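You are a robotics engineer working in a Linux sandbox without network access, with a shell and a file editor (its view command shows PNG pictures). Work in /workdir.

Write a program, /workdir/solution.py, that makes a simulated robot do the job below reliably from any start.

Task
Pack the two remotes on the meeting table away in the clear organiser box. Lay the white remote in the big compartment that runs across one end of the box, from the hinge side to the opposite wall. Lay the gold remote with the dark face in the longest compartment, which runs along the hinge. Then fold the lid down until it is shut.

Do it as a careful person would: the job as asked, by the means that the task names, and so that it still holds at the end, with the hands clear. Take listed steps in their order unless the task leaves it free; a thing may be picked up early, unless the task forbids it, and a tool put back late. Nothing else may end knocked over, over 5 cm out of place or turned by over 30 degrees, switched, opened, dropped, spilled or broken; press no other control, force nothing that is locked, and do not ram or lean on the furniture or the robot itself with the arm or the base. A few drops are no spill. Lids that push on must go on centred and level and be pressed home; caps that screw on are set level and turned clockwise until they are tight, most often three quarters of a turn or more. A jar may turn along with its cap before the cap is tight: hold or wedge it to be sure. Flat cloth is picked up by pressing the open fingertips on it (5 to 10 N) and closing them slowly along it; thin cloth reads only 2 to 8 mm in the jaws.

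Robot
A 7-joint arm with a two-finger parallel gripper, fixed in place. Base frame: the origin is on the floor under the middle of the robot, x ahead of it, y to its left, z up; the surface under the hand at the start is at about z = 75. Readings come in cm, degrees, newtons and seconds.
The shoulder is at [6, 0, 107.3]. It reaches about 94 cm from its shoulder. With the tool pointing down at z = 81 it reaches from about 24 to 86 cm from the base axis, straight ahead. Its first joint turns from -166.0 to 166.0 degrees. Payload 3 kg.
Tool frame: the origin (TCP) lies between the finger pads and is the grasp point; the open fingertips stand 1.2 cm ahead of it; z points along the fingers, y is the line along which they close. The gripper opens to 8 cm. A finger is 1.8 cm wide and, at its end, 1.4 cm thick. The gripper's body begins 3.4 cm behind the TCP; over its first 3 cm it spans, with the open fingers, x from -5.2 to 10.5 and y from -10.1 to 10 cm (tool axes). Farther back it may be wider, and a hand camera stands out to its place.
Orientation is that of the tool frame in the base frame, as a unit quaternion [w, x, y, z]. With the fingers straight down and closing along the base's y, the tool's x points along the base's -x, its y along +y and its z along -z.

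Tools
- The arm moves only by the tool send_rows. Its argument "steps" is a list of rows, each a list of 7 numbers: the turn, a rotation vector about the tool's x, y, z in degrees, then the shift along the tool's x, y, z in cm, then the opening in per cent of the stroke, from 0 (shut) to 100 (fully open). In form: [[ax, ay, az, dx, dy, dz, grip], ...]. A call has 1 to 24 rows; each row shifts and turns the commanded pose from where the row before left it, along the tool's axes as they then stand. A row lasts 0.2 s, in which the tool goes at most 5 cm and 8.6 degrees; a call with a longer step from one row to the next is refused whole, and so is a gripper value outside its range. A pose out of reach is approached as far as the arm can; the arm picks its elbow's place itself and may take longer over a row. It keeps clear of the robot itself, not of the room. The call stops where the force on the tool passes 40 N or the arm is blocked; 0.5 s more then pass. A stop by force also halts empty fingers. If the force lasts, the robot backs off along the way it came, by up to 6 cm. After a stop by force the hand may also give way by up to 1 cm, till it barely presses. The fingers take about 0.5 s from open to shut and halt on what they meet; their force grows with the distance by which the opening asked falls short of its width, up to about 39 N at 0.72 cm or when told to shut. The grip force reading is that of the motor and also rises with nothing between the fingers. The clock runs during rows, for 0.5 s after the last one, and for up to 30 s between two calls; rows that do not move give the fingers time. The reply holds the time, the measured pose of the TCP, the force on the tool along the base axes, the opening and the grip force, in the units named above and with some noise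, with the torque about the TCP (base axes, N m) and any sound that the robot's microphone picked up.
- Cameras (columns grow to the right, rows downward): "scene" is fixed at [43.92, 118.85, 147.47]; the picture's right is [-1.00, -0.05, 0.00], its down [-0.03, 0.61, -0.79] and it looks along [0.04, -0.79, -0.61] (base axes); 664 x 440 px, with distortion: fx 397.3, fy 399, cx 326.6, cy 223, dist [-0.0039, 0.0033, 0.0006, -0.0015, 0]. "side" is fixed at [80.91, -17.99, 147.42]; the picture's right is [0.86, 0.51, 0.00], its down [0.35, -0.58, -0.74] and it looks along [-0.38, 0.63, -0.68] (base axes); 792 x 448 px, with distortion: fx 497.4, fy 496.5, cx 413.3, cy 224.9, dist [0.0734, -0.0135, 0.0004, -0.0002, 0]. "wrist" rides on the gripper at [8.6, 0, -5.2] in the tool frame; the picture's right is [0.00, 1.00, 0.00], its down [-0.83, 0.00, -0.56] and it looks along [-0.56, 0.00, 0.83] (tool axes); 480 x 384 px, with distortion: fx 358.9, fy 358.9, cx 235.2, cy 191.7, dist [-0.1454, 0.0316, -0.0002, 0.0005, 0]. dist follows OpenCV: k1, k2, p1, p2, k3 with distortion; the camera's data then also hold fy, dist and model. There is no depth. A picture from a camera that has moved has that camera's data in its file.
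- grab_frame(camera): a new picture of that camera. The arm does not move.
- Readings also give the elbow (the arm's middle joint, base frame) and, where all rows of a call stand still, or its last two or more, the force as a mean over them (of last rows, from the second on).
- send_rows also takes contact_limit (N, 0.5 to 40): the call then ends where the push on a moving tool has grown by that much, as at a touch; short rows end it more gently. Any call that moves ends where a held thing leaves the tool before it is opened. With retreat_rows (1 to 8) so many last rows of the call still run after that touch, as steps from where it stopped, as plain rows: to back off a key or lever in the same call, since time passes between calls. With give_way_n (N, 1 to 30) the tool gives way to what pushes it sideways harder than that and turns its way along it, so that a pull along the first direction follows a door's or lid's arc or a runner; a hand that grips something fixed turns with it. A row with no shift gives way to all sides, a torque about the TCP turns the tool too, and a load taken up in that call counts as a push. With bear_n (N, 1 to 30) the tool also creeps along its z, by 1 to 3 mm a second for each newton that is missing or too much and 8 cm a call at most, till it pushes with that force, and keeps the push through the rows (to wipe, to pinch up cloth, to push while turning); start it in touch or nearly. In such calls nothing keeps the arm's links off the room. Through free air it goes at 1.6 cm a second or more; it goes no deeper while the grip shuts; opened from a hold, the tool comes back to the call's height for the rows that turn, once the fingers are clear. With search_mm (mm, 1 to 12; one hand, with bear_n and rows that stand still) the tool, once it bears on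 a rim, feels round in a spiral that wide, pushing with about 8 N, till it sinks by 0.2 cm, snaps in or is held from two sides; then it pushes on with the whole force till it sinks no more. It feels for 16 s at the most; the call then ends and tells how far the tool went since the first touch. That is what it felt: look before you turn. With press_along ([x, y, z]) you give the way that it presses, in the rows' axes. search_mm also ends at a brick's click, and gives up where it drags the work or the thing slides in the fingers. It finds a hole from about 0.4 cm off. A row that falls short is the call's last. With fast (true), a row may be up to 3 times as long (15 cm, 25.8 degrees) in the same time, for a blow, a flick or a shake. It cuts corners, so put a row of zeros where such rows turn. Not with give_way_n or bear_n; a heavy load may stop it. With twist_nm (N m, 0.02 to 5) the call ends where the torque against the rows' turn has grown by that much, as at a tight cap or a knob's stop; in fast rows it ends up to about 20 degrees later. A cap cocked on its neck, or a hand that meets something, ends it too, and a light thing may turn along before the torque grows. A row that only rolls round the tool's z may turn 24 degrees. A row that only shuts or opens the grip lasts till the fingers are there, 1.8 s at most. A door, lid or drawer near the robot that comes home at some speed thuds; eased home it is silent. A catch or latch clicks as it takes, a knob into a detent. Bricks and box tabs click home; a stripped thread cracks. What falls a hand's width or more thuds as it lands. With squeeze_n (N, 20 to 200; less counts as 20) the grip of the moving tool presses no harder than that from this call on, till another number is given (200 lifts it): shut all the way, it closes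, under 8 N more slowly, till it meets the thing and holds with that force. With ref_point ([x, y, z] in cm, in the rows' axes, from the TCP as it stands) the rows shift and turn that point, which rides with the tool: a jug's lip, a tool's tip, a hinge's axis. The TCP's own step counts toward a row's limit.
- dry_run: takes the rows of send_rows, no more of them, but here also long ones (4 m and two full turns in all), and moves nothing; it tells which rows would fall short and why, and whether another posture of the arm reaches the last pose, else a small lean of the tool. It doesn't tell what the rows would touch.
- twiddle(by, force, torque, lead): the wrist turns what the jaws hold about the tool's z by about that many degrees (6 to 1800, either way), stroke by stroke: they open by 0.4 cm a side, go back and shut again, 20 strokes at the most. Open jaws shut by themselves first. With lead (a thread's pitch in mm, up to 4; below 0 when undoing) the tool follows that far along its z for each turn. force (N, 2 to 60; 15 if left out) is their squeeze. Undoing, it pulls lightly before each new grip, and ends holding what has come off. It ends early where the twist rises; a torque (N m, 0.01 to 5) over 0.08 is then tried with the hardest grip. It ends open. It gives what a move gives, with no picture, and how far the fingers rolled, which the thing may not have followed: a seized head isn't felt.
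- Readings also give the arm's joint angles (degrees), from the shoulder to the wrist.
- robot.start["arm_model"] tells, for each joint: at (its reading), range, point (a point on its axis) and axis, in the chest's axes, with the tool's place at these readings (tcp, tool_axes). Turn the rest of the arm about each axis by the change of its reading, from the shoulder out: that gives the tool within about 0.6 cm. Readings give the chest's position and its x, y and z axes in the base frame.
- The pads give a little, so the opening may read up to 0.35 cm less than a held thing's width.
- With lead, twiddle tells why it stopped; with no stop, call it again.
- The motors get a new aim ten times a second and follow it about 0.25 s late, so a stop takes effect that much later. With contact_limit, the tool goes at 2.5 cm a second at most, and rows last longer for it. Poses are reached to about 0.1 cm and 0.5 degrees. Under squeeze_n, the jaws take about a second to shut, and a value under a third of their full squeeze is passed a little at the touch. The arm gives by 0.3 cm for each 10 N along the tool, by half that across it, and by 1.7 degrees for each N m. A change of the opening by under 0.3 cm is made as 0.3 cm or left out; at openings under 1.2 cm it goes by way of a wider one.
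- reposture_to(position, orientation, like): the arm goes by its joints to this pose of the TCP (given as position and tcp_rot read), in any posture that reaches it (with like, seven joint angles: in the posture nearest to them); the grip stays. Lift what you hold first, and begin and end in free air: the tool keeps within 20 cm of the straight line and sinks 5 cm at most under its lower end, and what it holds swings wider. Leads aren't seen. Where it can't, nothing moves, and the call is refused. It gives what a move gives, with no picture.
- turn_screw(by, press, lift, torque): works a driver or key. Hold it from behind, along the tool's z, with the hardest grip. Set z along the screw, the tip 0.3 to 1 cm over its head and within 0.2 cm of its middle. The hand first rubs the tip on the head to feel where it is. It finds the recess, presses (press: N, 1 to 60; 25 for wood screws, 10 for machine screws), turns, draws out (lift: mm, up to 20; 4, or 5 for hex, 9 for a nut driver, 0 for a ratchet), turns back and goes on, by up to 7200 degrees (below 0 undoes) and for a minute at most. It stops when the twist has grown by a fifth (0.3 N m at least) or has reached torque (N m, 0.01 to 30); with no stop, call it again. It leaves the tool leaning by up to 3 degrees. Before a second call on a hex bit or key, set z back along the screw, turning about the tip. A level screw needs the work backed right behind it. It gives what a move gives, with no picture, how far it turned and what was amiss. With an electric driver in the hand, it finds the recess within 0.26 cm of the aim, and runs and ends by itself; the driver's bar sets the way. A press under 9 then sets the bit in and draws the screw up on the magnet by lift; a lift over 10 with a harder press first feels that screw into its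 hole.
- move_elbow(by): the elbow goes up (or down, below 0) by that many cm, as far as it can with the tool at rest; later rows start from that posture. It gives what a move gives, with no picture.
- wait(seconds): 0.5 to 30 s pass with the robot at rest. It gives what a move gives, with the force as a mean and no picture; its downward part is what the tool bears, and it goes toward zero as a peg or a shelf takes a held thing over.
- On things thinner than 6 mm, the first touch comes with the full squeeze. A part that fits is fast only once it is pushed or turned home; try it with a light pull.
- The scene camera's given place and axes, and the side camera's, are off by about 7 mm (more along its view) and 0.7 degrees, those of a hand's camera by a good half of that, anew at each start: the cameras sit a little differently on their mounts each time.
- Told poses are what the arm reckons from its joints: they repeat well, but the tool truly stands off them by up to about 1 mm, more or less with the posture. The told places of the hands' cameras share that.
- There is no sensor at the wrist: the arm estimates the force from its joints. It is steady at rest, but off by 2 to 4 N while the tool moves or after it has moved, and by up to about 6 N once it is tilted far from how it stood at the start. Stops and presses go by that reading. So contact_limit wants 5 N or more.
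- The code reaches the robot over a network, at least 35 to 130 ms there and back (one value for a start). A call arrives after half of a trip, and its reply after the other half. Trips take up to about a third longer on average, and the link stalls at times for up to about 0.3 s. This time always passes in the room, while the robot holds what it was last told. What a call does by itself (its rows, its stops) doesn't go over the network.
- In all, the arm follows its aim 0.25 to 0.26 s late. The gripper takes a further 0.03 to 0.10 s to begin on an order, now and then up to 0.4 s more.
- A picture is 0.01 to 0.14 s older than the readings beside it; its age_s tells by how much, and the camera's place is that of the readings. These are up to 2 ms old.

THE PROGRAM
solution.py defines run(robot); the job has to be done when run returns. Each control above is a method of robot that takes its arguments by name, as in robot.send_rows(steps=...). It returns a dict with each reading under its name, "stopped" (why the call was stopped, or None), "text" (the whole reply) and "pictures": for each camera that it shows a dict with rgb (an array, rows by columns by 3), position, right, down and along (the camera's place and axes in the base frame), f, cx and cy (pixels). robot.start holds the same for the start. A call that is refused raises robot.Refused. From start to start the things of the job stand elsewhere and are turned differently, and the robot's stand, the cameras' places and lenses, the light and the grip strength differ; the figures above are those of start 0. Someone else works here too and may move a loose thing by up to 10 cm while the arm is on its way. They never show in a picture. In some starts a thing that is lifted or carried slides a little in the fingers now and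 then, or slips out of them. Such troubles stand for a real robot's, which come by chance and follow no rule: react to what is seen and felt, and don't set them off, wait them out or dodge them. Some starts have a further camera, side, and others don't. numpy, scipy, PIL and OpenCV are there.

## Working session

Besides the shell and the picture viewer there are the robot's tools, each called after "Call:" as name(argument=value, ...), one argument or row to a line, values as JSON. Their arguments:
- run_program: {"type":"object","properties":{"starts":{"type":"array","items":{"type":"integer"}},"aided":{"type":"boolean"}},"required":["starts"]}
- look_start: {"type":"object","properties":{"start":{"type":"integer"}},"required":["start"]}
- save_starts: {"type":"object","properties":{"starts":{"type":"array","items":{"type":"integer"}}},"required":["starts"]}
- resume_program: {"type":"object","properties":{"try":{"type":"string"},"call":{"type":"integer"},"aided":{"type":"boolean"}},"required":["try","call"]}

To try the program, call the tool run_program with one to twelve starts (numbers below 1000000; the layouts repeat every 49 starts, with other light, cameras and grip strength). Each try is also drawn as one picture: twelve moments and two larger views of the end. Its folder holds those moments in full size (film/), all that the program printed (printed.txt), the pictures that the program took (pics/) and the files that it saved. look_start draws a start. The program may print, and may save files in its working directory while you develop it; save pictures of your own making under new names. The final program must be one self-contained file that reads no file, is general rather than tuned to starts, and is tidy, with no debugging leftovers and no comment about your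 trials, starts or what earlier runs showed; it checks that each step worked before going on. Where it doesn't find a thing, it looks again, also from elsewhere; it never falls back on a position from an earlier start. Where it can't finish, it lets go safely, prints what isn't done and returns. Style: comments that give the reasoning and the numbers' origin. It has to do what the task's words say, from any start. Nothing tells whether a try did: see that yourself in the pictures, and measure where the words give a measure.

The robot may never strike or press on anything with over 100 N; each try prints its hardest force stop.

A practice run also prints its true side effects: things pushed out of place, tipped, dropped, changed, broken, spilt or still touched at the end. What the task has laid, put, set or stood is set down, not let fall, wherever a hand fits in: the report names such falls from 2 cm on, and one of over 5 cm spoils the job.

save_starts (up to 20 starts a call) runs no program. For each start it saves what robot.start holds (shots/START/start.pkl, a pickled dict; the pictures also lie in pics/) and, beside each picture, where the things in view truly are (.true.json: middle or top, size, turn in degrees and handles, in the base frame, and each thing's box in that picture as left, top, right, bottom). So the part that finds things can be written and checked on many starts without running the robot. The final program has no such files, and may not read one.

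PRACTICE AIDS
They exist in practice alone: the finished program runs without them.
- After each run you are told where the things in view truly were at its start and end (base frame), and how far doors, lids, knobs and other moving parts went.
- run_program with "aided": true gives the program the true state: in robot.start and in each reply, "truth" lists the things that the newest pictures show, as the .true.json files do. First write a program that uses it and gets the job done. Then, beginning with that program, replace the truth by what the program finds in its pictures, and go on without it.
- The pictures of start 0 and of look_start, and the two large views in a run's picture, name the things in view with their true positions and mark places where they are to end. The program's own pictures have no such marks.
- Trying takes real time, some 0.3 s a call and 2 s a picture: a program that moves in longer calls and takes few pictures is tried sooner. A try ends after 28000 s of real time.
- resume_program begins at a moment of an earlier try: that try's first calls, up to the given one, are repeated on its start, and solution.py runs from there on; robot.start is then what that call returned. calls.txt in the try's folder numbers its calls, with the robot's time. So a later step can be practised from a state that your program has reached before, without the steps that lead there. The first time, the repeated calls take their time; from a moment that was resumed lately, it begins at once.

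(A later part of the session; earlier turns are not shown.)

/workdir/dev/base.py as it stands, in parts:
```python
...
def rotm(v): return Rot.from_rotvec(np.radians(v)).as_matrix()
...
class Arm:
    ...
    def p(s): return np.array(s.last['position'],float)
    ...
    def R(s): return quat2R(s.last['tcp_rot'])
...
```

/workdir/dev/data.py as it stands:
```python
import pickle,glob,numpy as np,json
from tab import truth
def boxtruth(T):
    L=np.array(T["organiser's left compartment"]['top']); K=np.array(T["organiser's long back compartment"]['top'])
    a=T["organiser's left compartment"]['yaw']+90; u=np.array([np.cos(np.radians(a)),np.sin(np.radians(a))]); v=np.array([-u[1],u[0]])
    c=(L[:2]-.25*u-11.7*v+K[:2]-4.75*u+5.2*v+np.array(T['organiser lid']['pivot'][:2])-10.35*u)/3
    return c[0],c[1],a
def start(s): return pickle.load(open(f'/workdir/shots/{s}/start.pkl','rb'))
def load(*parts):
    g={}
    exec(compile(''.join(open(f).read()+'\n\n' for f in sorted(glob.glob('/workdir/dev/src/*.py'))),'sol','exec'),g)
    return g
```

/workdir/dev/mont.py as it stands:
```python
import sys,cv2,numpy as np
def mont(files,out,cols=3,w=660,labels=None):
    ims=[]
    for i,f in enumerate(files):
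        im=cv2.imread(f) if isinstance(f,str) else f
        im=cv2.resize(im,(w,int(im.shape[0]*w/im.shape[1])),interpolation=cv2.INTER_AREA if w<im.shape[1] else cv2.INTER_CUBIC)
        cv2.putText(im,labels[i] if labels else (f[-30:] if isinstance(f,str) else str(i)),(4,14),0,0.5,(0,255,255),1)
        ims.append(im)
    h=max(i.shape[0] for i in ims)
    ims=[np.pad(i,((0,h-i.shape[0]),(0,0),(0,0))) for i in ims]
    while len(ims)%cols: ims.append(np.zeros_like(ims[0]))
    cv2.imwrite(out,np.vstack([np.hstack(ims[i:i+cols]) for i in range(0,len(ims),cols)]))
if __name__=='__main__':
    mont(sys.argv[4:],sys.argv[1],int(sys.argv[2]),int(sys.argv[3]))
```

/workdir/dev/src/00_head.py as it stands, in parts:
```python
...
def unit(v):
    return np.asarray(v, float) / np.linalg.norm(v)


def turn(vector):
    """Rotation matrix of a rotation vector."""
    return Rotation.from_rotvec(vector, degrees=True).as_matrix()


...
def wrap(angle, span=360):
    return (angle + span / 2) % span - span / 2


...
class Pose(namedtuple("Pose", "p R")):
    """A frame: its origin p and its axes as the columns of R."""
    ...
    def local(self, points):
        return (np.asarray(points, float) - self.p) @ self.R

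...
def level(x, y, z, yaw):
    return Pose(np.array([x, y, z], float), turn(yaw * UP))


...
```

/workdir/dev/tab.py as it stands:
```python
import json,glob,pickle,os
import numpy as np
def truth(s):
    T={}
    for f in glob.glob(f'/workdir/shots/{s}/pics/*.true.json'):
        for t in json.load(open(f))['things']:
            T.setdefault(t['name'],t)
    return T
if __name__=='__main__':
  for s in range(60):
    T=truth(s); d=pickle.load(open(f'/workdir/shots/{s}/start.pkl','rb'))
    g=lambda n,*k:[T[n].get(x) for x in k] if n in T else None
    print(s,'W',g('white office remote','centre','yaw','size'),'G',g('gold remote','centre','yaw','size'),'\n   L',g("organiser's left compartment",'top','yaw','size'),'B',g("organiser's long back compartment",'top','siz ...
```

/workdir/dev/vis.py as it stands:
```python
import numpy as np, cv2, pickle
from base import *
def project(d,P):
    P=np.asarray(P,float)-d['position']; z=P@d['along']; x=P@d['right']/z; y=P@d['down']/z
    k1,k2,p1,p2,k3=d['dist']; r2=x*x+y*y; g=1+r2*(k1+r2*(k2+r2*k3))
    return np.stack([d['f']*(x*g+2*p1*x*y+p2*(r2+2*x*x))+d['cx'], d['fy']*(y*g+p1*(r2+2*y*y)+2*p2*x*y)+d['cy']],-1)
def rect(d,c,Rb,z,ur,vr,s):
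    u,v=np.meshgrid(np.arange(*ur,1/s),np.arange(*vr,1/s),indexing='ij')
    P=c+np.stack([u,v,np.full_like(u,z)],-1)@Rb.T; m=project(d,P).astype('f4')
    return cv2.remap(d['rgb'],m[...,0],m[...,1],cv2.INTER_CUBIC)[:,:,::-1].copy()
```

View /workdir/dev/m1.png

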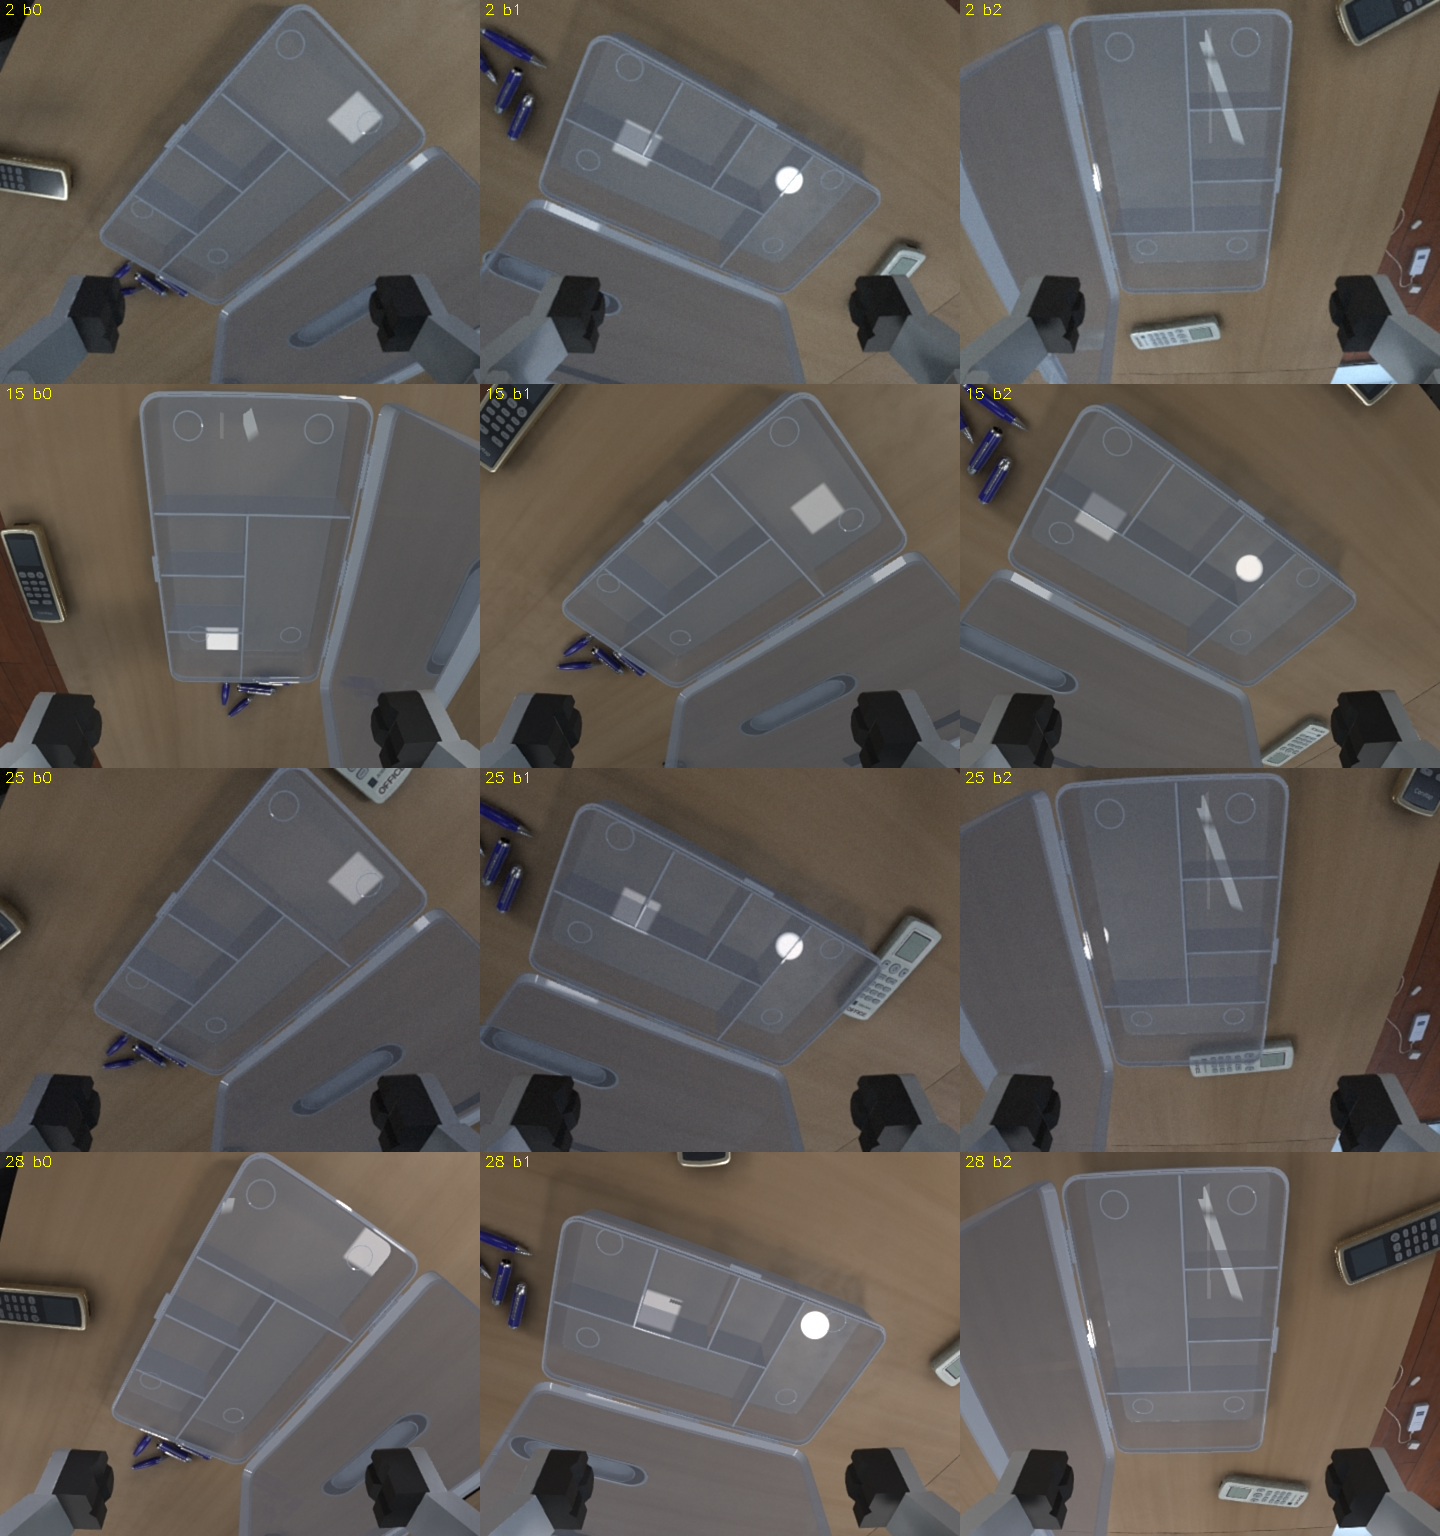

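View /workdir/dev/m2.png

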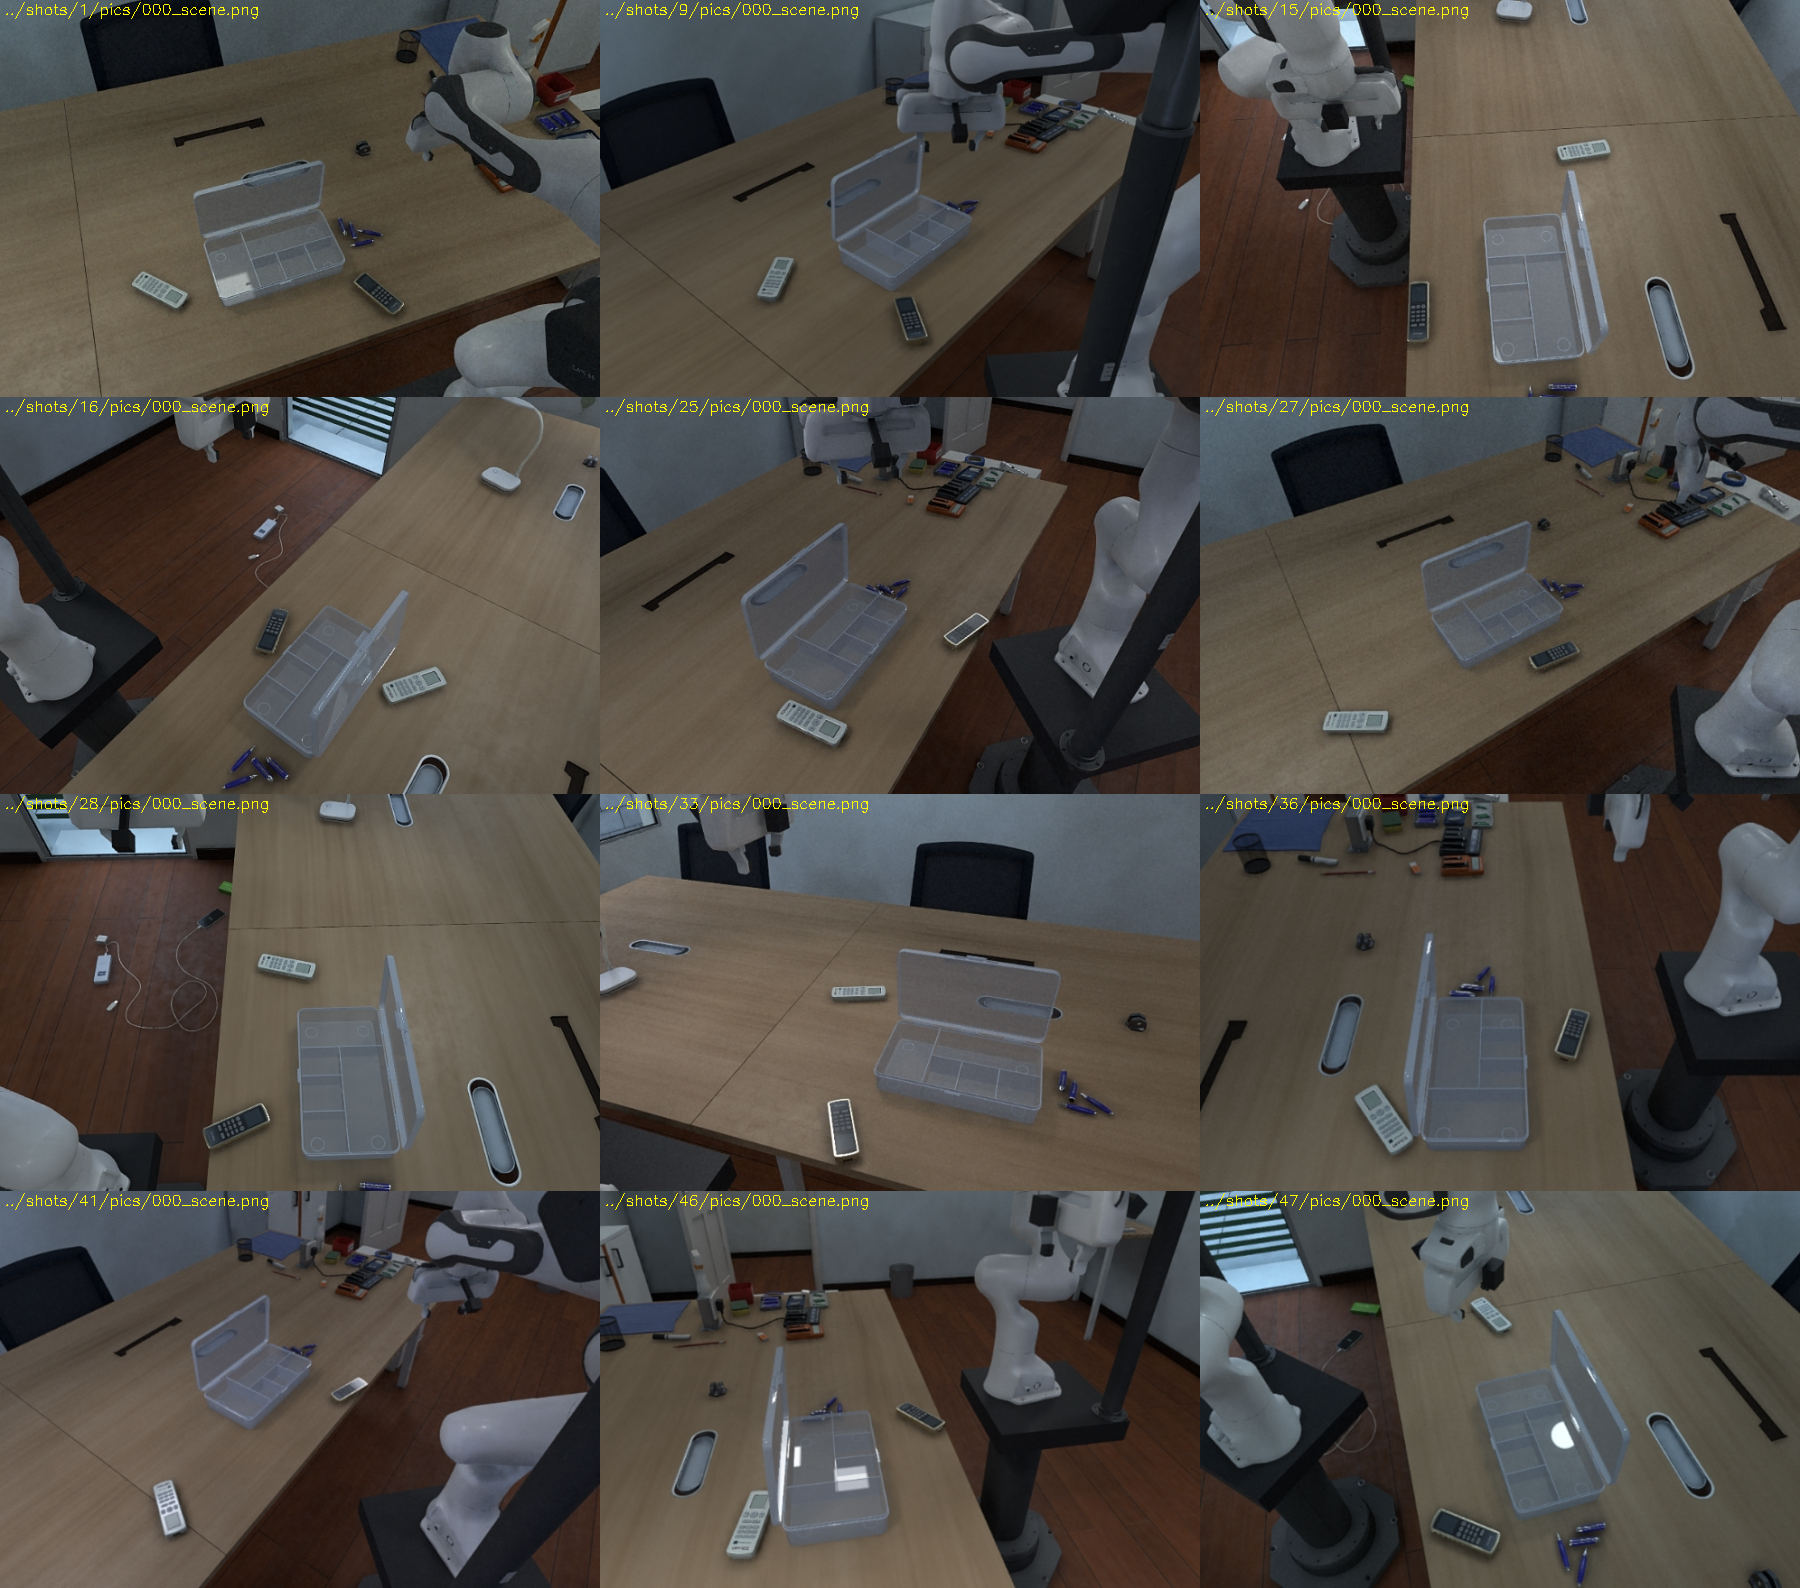

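```bash
cd /workdir/dev; python3 - <<'E'
import pickle,numpy as np,cv2
from vis import *
from data import boxtruth
from mont import mont
ims=[]
for s,n in ((15,'b0'),(15,'b1'),(28,'b2'),(28,'b1')):
    d=pickle.load(open(f'../runs/013_start{s}/{n}.pkl','rb')); x,y,a=boxtruth(d['truth'])
    im=rect(d,np.array([x,y,0]),rotm([0,0,a]),80.4,(-12,13),(-19,19),22)
    ims.append(np.clip((im.astype(float)-50)*2.2,0,255).astype('u1'))
mont(ims,'m1.png',2,836)
d=pickle.load(open('../shots/3/start.pkl','rb')); print({k:v for k,v in d['pictures']['wrist'].items() if k!='rgb'})
d=pickle.load(open('../runs/013_start15/b0.pkl','rb')); print({k:v for k,v in d.items() if k not in('rgb','truth')})
E
```

```text
{'position': array([ 38.04,  27.9 , 122.11]), 'right': array([4.e-04, 1.e+00, 3.e-04]), 'down': array([ 8.258e-01, -5.000e-04,  5.638e-01]), 'along': array([ 5.638e-01,  1.000e-04, -8.258e-01]), 'f': 358.9, 'cx': 235.2, 'cy': 191.7, 'fy': 358.9, 'dist': array([-0.1454,  0.0316, -0.0002,  0.0005,  0.    ]), 'model': 'radial', 'age_s': 0.094}
{'position': array([ 33.38,  51.76, 111.22]), 'right': array([-2.900e-02,  9.996e-01, -5.000e-04]), 'down': array([0.8286, 0.0244, 0.5593]), 'along': array([ 0.5591,  0.0158, -0.829 ]), 'f': 358.9, 'cx': 235.2, 'cy': 191.7, 'fy': 358.9, 'dist': array([-0.1454,  0.0316, -0.0002,  0.0005,  0.    ]), 'model': 'radial', 'age_s': 0.028, 'tcp': (array([ 42.05,  52.01, 106.05]), array([[-9.99542105e-01, -2.99931316e-02, -3.99908421e-03],
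       [-2.99931316e-02,  9.99550103e-01, -5.99862631e-05],
       [ 3.99908421e-03,  5.99862631e-05, -9.99992002e-01]])), 'grip': 8.0}
```

View /workdir/dev/m1.png

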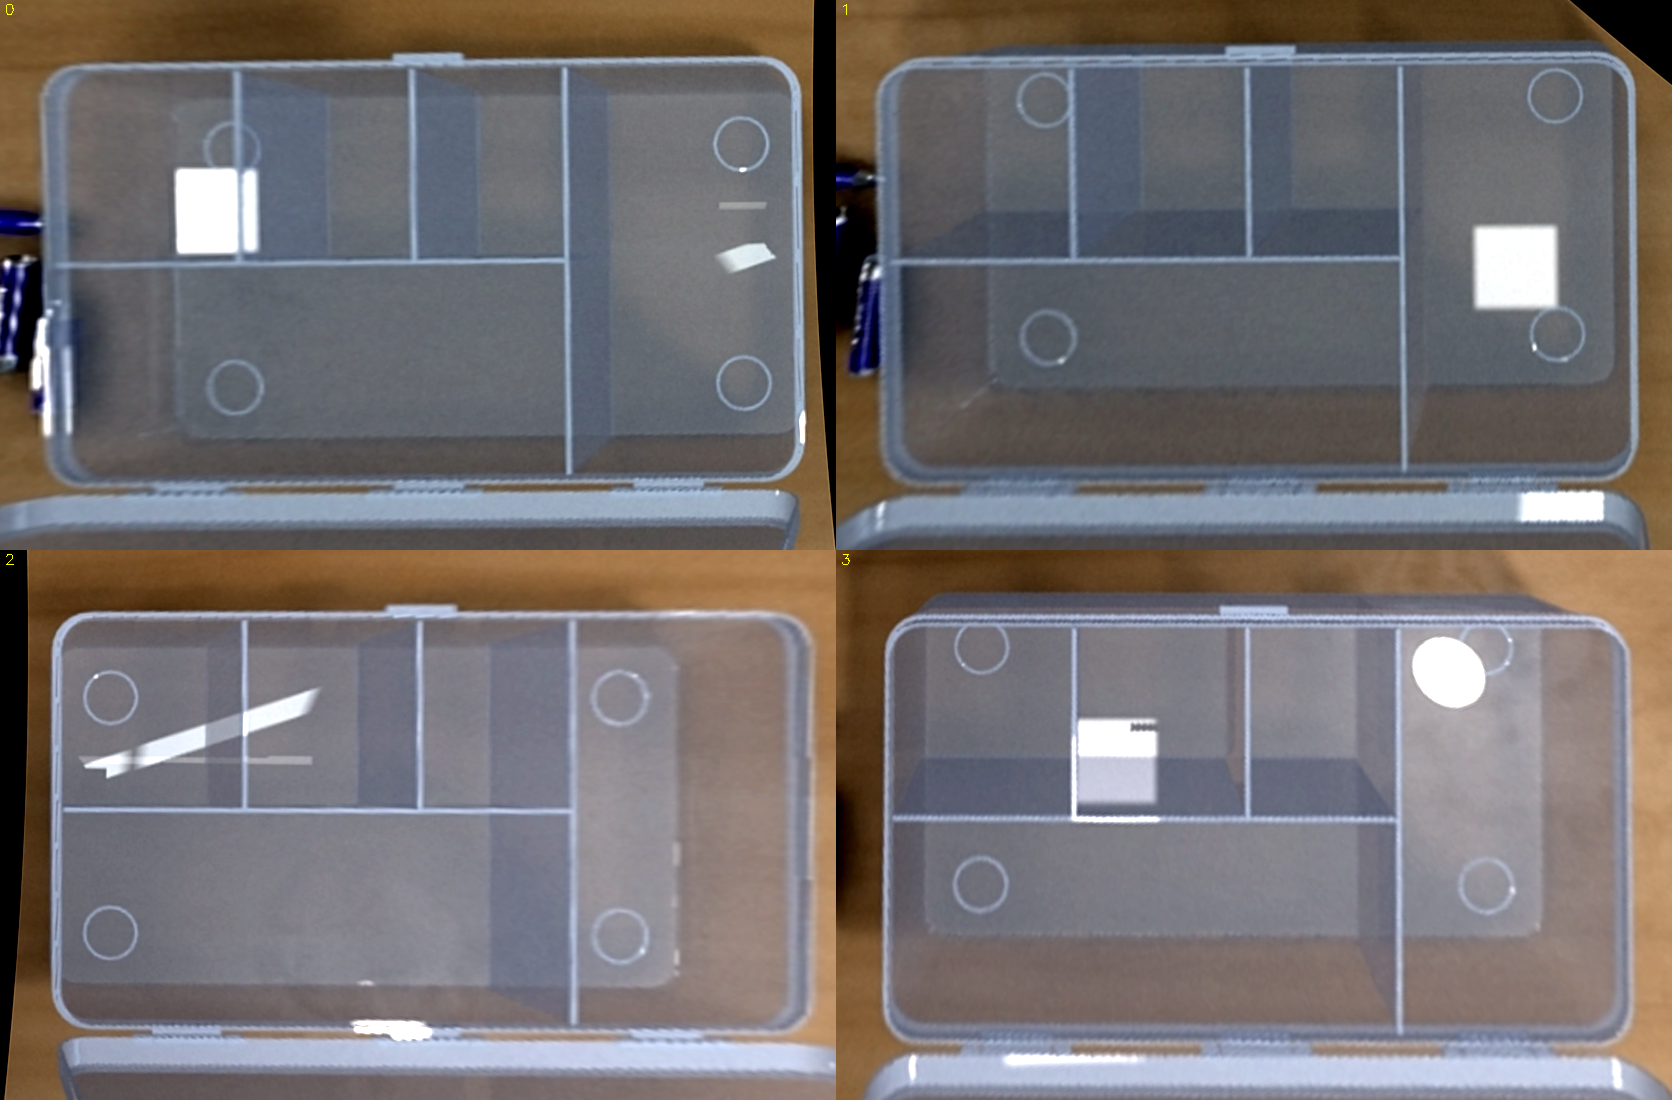

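```bash
cd /workdir/dev; cat > src/10_shots.py <<'E'
# ---------------------------------------------------------------- pictures

class Shot:
    """A picture with the camera that took it."""

    def __init__(self, picture):
        self.picture = picture
        self.told = Pose(np.array(picture["position"], float),
                         np.c_[picture["right"], picture["down"], picture["along"]])
        self.eye = self.told
        # Logarithms of the colours, so that contrasts do not depend on the light.
        self.tone = np.log(np.asarray(picture["rgb"], np.float32) + 8)
        self.light = self.tone.mean(axis=2)
        self.blueness = self.tone[..., 2] - self.tone[..., 0]

    def correct(self, fix):
        """Shift (fix[:3]) and turn (fix[3:]) the camera on its mount."""
        self.eye = self.told @ Pose(np.asarray(fix[:3], float), turn(fix[3:]))
        return self

    def pixels(self, points):
        """Where points show in the picture; far outside it for those out of view."""
        pic, q = self.picture, self.eye.local(points)
        x, y = np.moveaxis(q[..., :2] / np.maximum(q[..., 2:], 1e-3), -1, 0)
        k1, k2, p1, p2, k3 = pic.get("dist", np.zeros(5))
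        r2 = x * x + y * y
        gain = 1 + r2 * (k1 + r2 * (k2 + r2 * k3))
        col = pic["f"] * (x * gain + 2 * p1 * x * y + p2 * (r2 + 2 * x * x))
        row = pic.get("fy", pic["f"]) * (y * gain + 2 * p2 * x * y + p1 * (r2 + 2 * y * y))
        at = np.stack([col + pic["cx"], row + pic["cy"]], -1)
        return np.where((r2 < 1.6)[..., None], at, -1e3)  # beyond, the lens model folds back

    def sample(self, image, points):
        """Values of image at a 2-D array of points, NaN out of view."""
        return pick(image, self.pixels(points))


def pick(image, pixels):
    return cv2.remap(image, pixels.astype(np.float32), None, cv2.INTER_LINEAR,
                     borderValue=(np.nan,) * 4)


def sheet(xs, ys, z=0.0):
    """A level array of points."""
    return np.stack(np.meshgrid(xs, ys, [z], indexing="ij"), -1)[:, :, 0]


def smooth(image, sigma):
    """Gaussian blur that passes over NaN."""
    known = np.isfinite(image).astype(np.float32)
    total = cv2.GaussianBlur(np.nan_to_num(image), (0, 0), sigma)
    return total / np.maximum(cv2.GaussianBlur(known, (0, 0), sigma), 1e-3)


def outside(points, half, corner):
    """Signed distance of points from a rounded rectangle about the origin."""
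    d = np.abs(points[..., :2]) - (np.asarray(half) - corner)
    return np.linalg.norm(np.maximum(d, 0), axis=-1) + np.minimum(d.max(axis=-1), 0) - corner


def scan(area, maps, stencil, size, yaws):
    """Best score, and the yaw that gives it, of a stencil at each point of area.

    stencil(points) gives a weight array for each map; size is its radius.
    """
    step = area[1, 0, 0] - area[0, 0, 0]
    span = np.arange(-int(size / step), int(size / step) + 1) * step
    maps = [np.nan_to_num(m).astype(np.float32) for m in maps]
    best, best_yaw = np.full(area.shape[:2], -np.inf), np.zeros(area.shape[:2])
    for yaw in yaws:
        weights = stencil(level(0, 0, 0, yaw).local(sheet(span, span)))
        score = sum(cv2.filter2D(m, -1, w.astype(np.float32), borderType=cv2.BORDER_CONSTANT)
                    for m, w in zip(maps, weights))
        best_yaw[score > best] = yaw
        best = np.maximum(best, score)
    return best, best_yaw


def peaks(area, score, yaw, count, apart):
    """The best places of a scan, as (score, pose)."""
    found, score = [], score.copy()
    for _ in range(count):
        at = np.unravel_index(score.argmax(), score.shape)
        if np.isfinite(score[at]):
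            found.append((float(score[at]), level(*area[at], yaw[at])))
        score[np.linalg.norm(area - area[at], axis=-1) < apart] = -np.inf
    return found


def share(mask):
    return mask / mask.sum()
E
cat > src/20_box.py <<'E'
# ---------------------------------------------------------------- the box

# The box's measures, taken from calibrated pictures of it.
RIM = 80.4
FLOOR = 75.2
BOX_MIDDLE, BOX_HALF = np.array([0.25, 0, 0]), (9.45, 16.9)
DIVIDERS = [((-0.1, -16.5), (-0.1, 6.4)), ((-8.9, 6.6), (9.3, 6.6)),
            ((-8.9, -8.35), (-0.3, -8.35)), ((-8.9, -0.3), (-0.3, -0.3))]


def box_stencil(points):
    """Bright thin lines along rim and dividers; greyer inside than the wood around."""
    rim = outside(points - BOX_MIDDLE, BOX_HALF, 2.0)
    walls = np.min([outside(points - np.r_[np.add(a, b) / 2, 0], np.abs(np.subtract(a, b)) / 2, 0)
                    for a, b in DIVIDERS], axis=0)
    lines = sum(share(np.exp(-(d / 0.3) ** 2)) - share(np.exp(-(d / 0.9) ** 2)) for d in (rim, walls))
    return lines, share(rim < -1) - share((rim > 1) & (rim < 4) & (points[..., 0] < 6))


def spot_box(shot, near=None):
    """Likely poses of the box in one picture, to about 1 cm, as (score, pose)."""
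    if near is None:
        xs, ys, yaws = np.arange(-15, 105, 0.3), np.arange(-95, 95, 0.3), np.arange(-135, 135, 2.5)
    else:
        xs, ys = near.p[:2, None] + np.arange(-33, 33, 0.3)
        yaws = near.yaw + np.arange(-40, 41, 2.0)
    area = sheet(xs, ys, RIM)
    blue, grey = shot.sample(shot.tone[..., 2].copy(), area), shot.sample(shot.blueness, area)
    lines = np.tanh((blue - smooth(blue, 2.5)) / 0.04)
    grey = np.tanh((grey - np.nanmedian(grey)) / 0.2) * 0.3
    score, yaw = scan(area, [lines, grey], box_stencil, 23, yaws)
    return [(s, Pose(p.p * [1, 1, 0], p.R)) for s, p in peaks(area, score, yaw, 3, 4)]
E
cat > t1.py <<'E'
import sys,time
from data import *
G=load(); globals().update(G)
cv2.setNumThreads(1)
def job(s):
    d=start(s); x,y,a=boxtruth(truth(s)); out=f'{s:2d}'
    for cam in('scene','side'):
        t=time.time(); r=spot_box(Shot(d['pictures'][cam])); p=r[0][1]
        e=np.hypot(*(p.p[:2]-[x,y])); ea=wrap(p.yaw-a)
        out+=f' | {cam} {r[0][0]:.2f} {r[1][0]:.2f} e {e:5.1f} {ea:6.1f} {"BAD" if e>4 or abs(ea)>6 else "   "} {time.time()-t:.1f}s'
    return out
from multiprocessing import Pool
with Pool(2) as P:
    for o in P.imap(job,range(60)): print(o)
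E
python3 t1.py
```

```text
 0 | scene 1.02 0.62 e   2.4    0.0     3.1s | side 0.99 0.62 e   0.3    0.0     3.0s
 1 | scene 1.06 0.76 e   2.3    0.0     3.3s | side 0.89 0.66 e   0.3    0.0     3.2s
 2 | scene 1.02 0.61 e   1.0    0.0     3.1s | side 1.11 0.61 e   0.3    0.0     2.7s
 3 | scene 1.02 0.65 e   1.5    0.0     3.2s | side 0.89 0.74 e   1.9    0.0     3.0s
 4 | scene 0.95 0.61 e   1.7    0.0     3.2s | side 0.83 0.76 e   0.6    0.0     3.3s
 5 | scene 0.94 0.65 e   2.8    0.0     3.3s | side 1.11 0.61 e   0.7    0.0     3.2s
 6 | scene 0.77 0.64 e   2.8    0.0     3.3s | side 0.86 0.67 e   0.5    0.0     3.1s
 7 | scene 1.13 0.75 e   1.2    0.0     3.1s | side 1.20 0.67 e   1.7    0.0     3.0s
 8 | scene 0.82 0.67 e   2.1    0.0     3.1s | side 0.98 0.59 e   1.1    0.0     3.4s
 9 | scene 0.91 0.62 e   1.3    0.0     3.2s | side 0.95 0.64 e   0.2    0.0     3.4s
10 | scene 0.85 0.63 e   1.6    0.0     3.2s | side 1.13 0.70 e   0.5    0.0     2.9s
11 | scene 0.72 0.53 e   1.6    0.0     3.3s | side 1.24 0.65 e   1.0    0.0     3.3s
12 | scene 1.09 0.59 e   0.5    0.0     3.0s | side 1.02 0.62 e   0.3    0.0     3.0s
13 | scene 0.92 0.65 e   1.6    0.0     3.1s | side 1.17 0.69 e   1.4    0.0     3.2s
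14 | scene 1.19 0.68 e   0.8    0.0     3.2s | side 1.00 0.60 e   1.6    0.0     3.3s
15 | scene 1.10 0.62 e   1.6    0.0     3.3s | side 1.11 0.61 e   1.5    0.0     3.5s
16 | scene 1.03 0.67 e   1.6    0.0     3.3s | side 1.18 0.61 e   0.5    0.0     3.1s
17 | scene 0.91 0.71 e   0.5    0.0     3.4s | side 1.07 0.64 e   0.7    0.0     3.4s
18 | scene 1.06 0.75 e   2.7    0.0     3.2s | side 1.05 0.57 e   0.7    0.0     3.0s
19 | scene 0.92 0.68 e   1.5    0.0     3.3s | side 0.99 0.61 e   1.2    0.0     3.2s
20 | scene 1.14 0.73 e   1.9    0.0     3.1s | side 1.18 0.69 e   1.3    0.0     3.2s
21 | scene 0.74 0.68 e   1.8    0.0     3.2s | side 0.78 0.62 e   0.8    0.0     3.0s
22 | scene 0.98 0.68 e   0.5    0.0     3.1s | side 1.18 0.67 e   0.7    0.0     3.3s
23 | scene 1.09 0.65 e   1.1    0.0     3.0s | side 0.95 0.62 e   0.9    0.0     3.1s
24 | scene 0.95 0.65 e   2.0    0.0     3.2s | side 1.05 0.68 e   0.9    0.0     3.3s
25 | scene 0.98 0.64 e   2.0    0.0     3.1s | side 0.94 0.63 e   0.4    0.0     3.3s
26 | scene 1.01 0.62 e   2.2    0.0     3.3s | side 1.14 0.65 e   0.0    0.0     3.1s
27 | scene 1.02 0.65 e   2.1    0.0     3.1s | side 0.95 0.62 e   1.3    0.0     3.1s
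28 | scene 1.18 0.59 e   1.2    0.0     3.1s | side 1.17 0.69 e   0.8    0.0     3.0s
29 | scene 1.17 0.68 e   0.7    0.0     3.0s | side 1.15 0.64 e   0.6    0.0     2.9s
30 | scene 0.89 0.69 e   0.3    0.0     3.0s | side 1.05 0.57 e   1.1    0.0     2.9s
31 | scene 0.93 0.68 e   1.2    0.0     2.9s | side 1.12 0.59 e   0.4    0.0     2.7s
32 | scene 0.91 0.64 e   0.6    0.0     2.9s | side 1.04 0.65 e   1.7    0.0     3.0s
33 | scene 0.95 0.73 e   0.4    0.0     2.9s | side 1.13 0.67 e   0.4    0.0     2.9s
34 | scene 0.82 0.59 e   0.8    0.0     3.0s | side 0.99 0.60 e   0.9    0.0     2.9s
35 | scene 0.97 0.63 e   0.4    0.0     2.9s | side 1.21 0.68 e   0.4    0.0     2.7s
36 | scene 1.20 0.63 e   0.8    0.0     2.9s | side 1.20 0.64 e   0.8    0.0     3.1s
37 | scene 1.26 0.68 e   2.1    0.0     2.6s | side 1.18 0.65 e   1.1    0.0     2.8s
38 | scene 1.00 0.63 e   1.9    0.0     3.0s | side 1.01 0.56 e   0.4    0.0     3.2s
39 | scene 0.84 0.61 e   0.6    0.0     2.8s | side 0.88 0.68 e   1.9    0.0     2.9s
40 | scene 1.11 0.63 e   0.5    0.0     2.8s | side 1.00 0.69 e   1.5    0.0     2.8s
41 | scene 0.61 0.54 e   4.3    0.0 BAD 3.1s | side 1.00 0.58 e   0.0    0.0     3.3s
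42 | scene 1.04 0.63 e   1.8    0.0     2.8s | side 0.96 0.61 e   0.5    0.0     2.9s
43 | scene 1.00 0.59 e   2.5    0.0     3.2s | side 0.78 0.63 e   1.7    0.0     3.1s
44 | scene 1.02 0.68 e   1.5    0.0     3.0s | side 0.93 0.60 e   0.8    0.0     3.1s
45 | scene 0.98 0.63 e   2.4    0.0     3.0s | side 0.96 0.63 e   0.7    0.0     3.2s
46 | scene 0.89 0.68 e   0.7    0.0     3.0s | side 0.84 0.61 e   1.3    0.0     2.8s
47 | scene 1.26 0.63 e   0.8    0.0     3.1s | side 1.08 0.61 e   0.7    0.0     2.9s
48 | scene 1.06 0.75 e   2.0    0.0     3.0s | side 1.11 0.63 e   0.8    0.0     3.1s
49 | scene 1.14 0.62 e   1.2    0.0     3.1s | side 0.82 0.61 e   0.4    0.0     3.1s
50 | scene 1.20 0.64 e   0.6    0.0     3.1s | side 1.26 0.67 e   0.6    0.0     3.0s
51 | scene 1.01 0.65 e   1.1    0.0     2.8s | side 1.04 0.62 e   1.0    0.0     2.8s
52 | scene 0.88 0.59 e   1.4    0.0     2.9s | side 0.87 0.70 e   1.9    0.0     2.7s
53 | scene 1.09 0.62 e   0.3    0.0     2.6s | side 1.06 0.64 e   1.4    0.0     2.5s
54 | scene 0.92 0.74 e   1.2    0.0     3.0s | side 1.05 0.63 e   1.4    0.0     2.9s
55 | scene 1.08 0.54 e   1.7    0.0     2.8s | side 1.44 0.81 e   0.6    0.0     2.7s
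56 | scene 1.04 0.56 e   1.3    0.0     2.8s | side 0.78 0.73 e   0.6    0.0     2.7s
57 | scene 0.91 0.66 e   1.0    0.0     2.8s | side 0.96 0.59 e   0.7    0.0     2.6s
58 | scene 1.09 0.58 e   0.8    0.0     2.7s | side 1.11 0.63 e   1.4    0.0     2.7s
59 | scene 1.14 0.70 e   1.4    0.0     2.6s | side 0.92 0.68 e   1.7    0.0     2.7s
```

```bash
cd /workdir/dev; cat >> src/20_box.py <<'E'


def box_marks():
    """Points on the box's thin bright lines, and each line's direction there."""
    points, ways = [], []
    for a, b in DIVIDERS:
        line = np.linspace([*a, DIVIDER_TOP], [*b, DIVIDER_TOP], int(np.linalg.norm(np.subtract(a, b)) * 2))
        points += list(line)
        ways += [unit(line[1] - line[0])] * len(line)
    for middle, angle in itertools.product(RINGS, range(0, 360, 18)):
        spoke = level(*middle, RING_TOP, angle)
        points.append(spoke([RING_RADIUS, 0, 0]))
        ways.append(spoke.R[:, 1])
    return np.array(points), np.array(ways)


def profiles(shot, image, points, ways, offsets):
    """Cuts through image across lines: pixels, unit normals and values at offsets."""
    at = shot.pixels(points)
    along = shot.pixels(points + 0.05 * ways) - at
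    along /= np.linalg.norm(along, axis=1, keepdims=True) + 1e-9
    normal = along[:, ::-1] * [1, -1]
    cut = at[:, None] + offsets[:, None] * normal[:, None]
    return at, normal, np.mean([pick(image, cut + k * along[:, None]) for k in (-1, 0, 1)], axis=0)


def ridges(shot, points, ways, reach):
    """The bright line within reach pixels of each point: found?, its pixel, its normal."""
    offsets = np.arange(-reach - 2.5, reach + 2.51, 0.25)
    at, normal, cut = profiles(shot, cv2.GaussianBlur(shot.tone[..., 2], (0, 0), 0.7), points, ways, offsets)
    left, middle, right = cut[:, :-20], cut[:, 10:-10], cut[:, 20:]
    # A line is brighter than both its sides, which the edge of a lamp's reflection is not.
    height = np.nan_to_num(middle - np.maximum(left, right))
    best = np.where(height > 0.02, middle - (left + right) / 2, 0).argmax(axis=1)
    found = height[np.arange(len(at)), best] > 0.03
    return found, at + offsets[10 + best, None] * normal, normal


def fit_box(shots, box, fix, calibrate=False):
    """Fit the box's lines to hand-camera pictures: pose, camera fix, share of lines met.

    With calibrate, and pictures from several sides, the camera's seat on its mount
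    (off by about 0.4 cm and 0.4 degrees) is fitted too.
    """
    points, ways = box_marks()

    def unpack(x):
        return level(x[0], x[1], 0, x[2]), x[3:] if calibrate else fix

    def misfit(x):
        pose, mount = unpack(x)
        return np.concatenate([((shot.correct(mount).pixels(pose(points)) - at) * normal).sum(axis=1)[found]
                               for shot, (found, at, normal) in zip(shots, seen)] + [x[3:] * 2])

    x = np.r_[box.p[:2], box.yaw, fix if calibrate else []]
    for reach in (12, 8, 5, 3, 2):
        box, mount = unpack(x)
        seen = [ridges(shot.correct(mount), box(points), ways @ box.R.T, reach) for shot in shots]
        if sum(found.sum() for found, _, _ in seen) < 20:
            return box, fix, 0.0
        x = least_squares(misfit, x, loss="cauchy", f_scale=reach / 4).x
    return (*unpack(x), (np.abs(misfit(x)) < 0.8).sum() / len(points) / len(shots))
E
python3 - <<'E'
import re
s=open('/workdir/dev/src/20_box.py').read()
s=s.replace("""((-8.9, -8.35), (-0.3, -8.35)), ((-8.9, -0.3), (-0.3, -0.3))]
""","""((-8.9, -8.35), (-0.3, -8.35)), ((-8.9, -0.3), (-0.3, -0.3))]
DIVIDER_TOP = 80.35
RINGS = list(itertools.product((-6.0, 6.4), (-13.5, 13.5)))
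RING_RADIUS, RING_TOP = 1.4, 75.3
""")
open('/workdir/dev/src/20_box.py','w').write(s)
E
cat > t2.py <<'E'
from data import *
from mont import mont
G=load(); globals().update(G)
ims=[]
for s in (15,28):
  for n in('b0','b1','b2'):
    d=pickle.load(open(f'../runs/013_start{s}/{n}.pkl','rb')); x,y,a=boxtruth(d['truth']); sh=Shot(d)
    im=sh.sample(d['rgb'],level(x,y,0,a)(sheet(np.arange(-10,10,.05),np.arange(-17,17,.05),75.3)))[...,::-1]
    im=np.clip((im.astype(float)-50)*2.2,0,255).astype('u1')
    for u,v in G['RINGS']: cv2.circle(im,(int((v+17)*20),int((u+10)*20)),28,(0,0,255),1)
    ims.append(im)
mont(ims,'m1.png',2,680)
E
python3 t2.py
```

```text
(no output)
```

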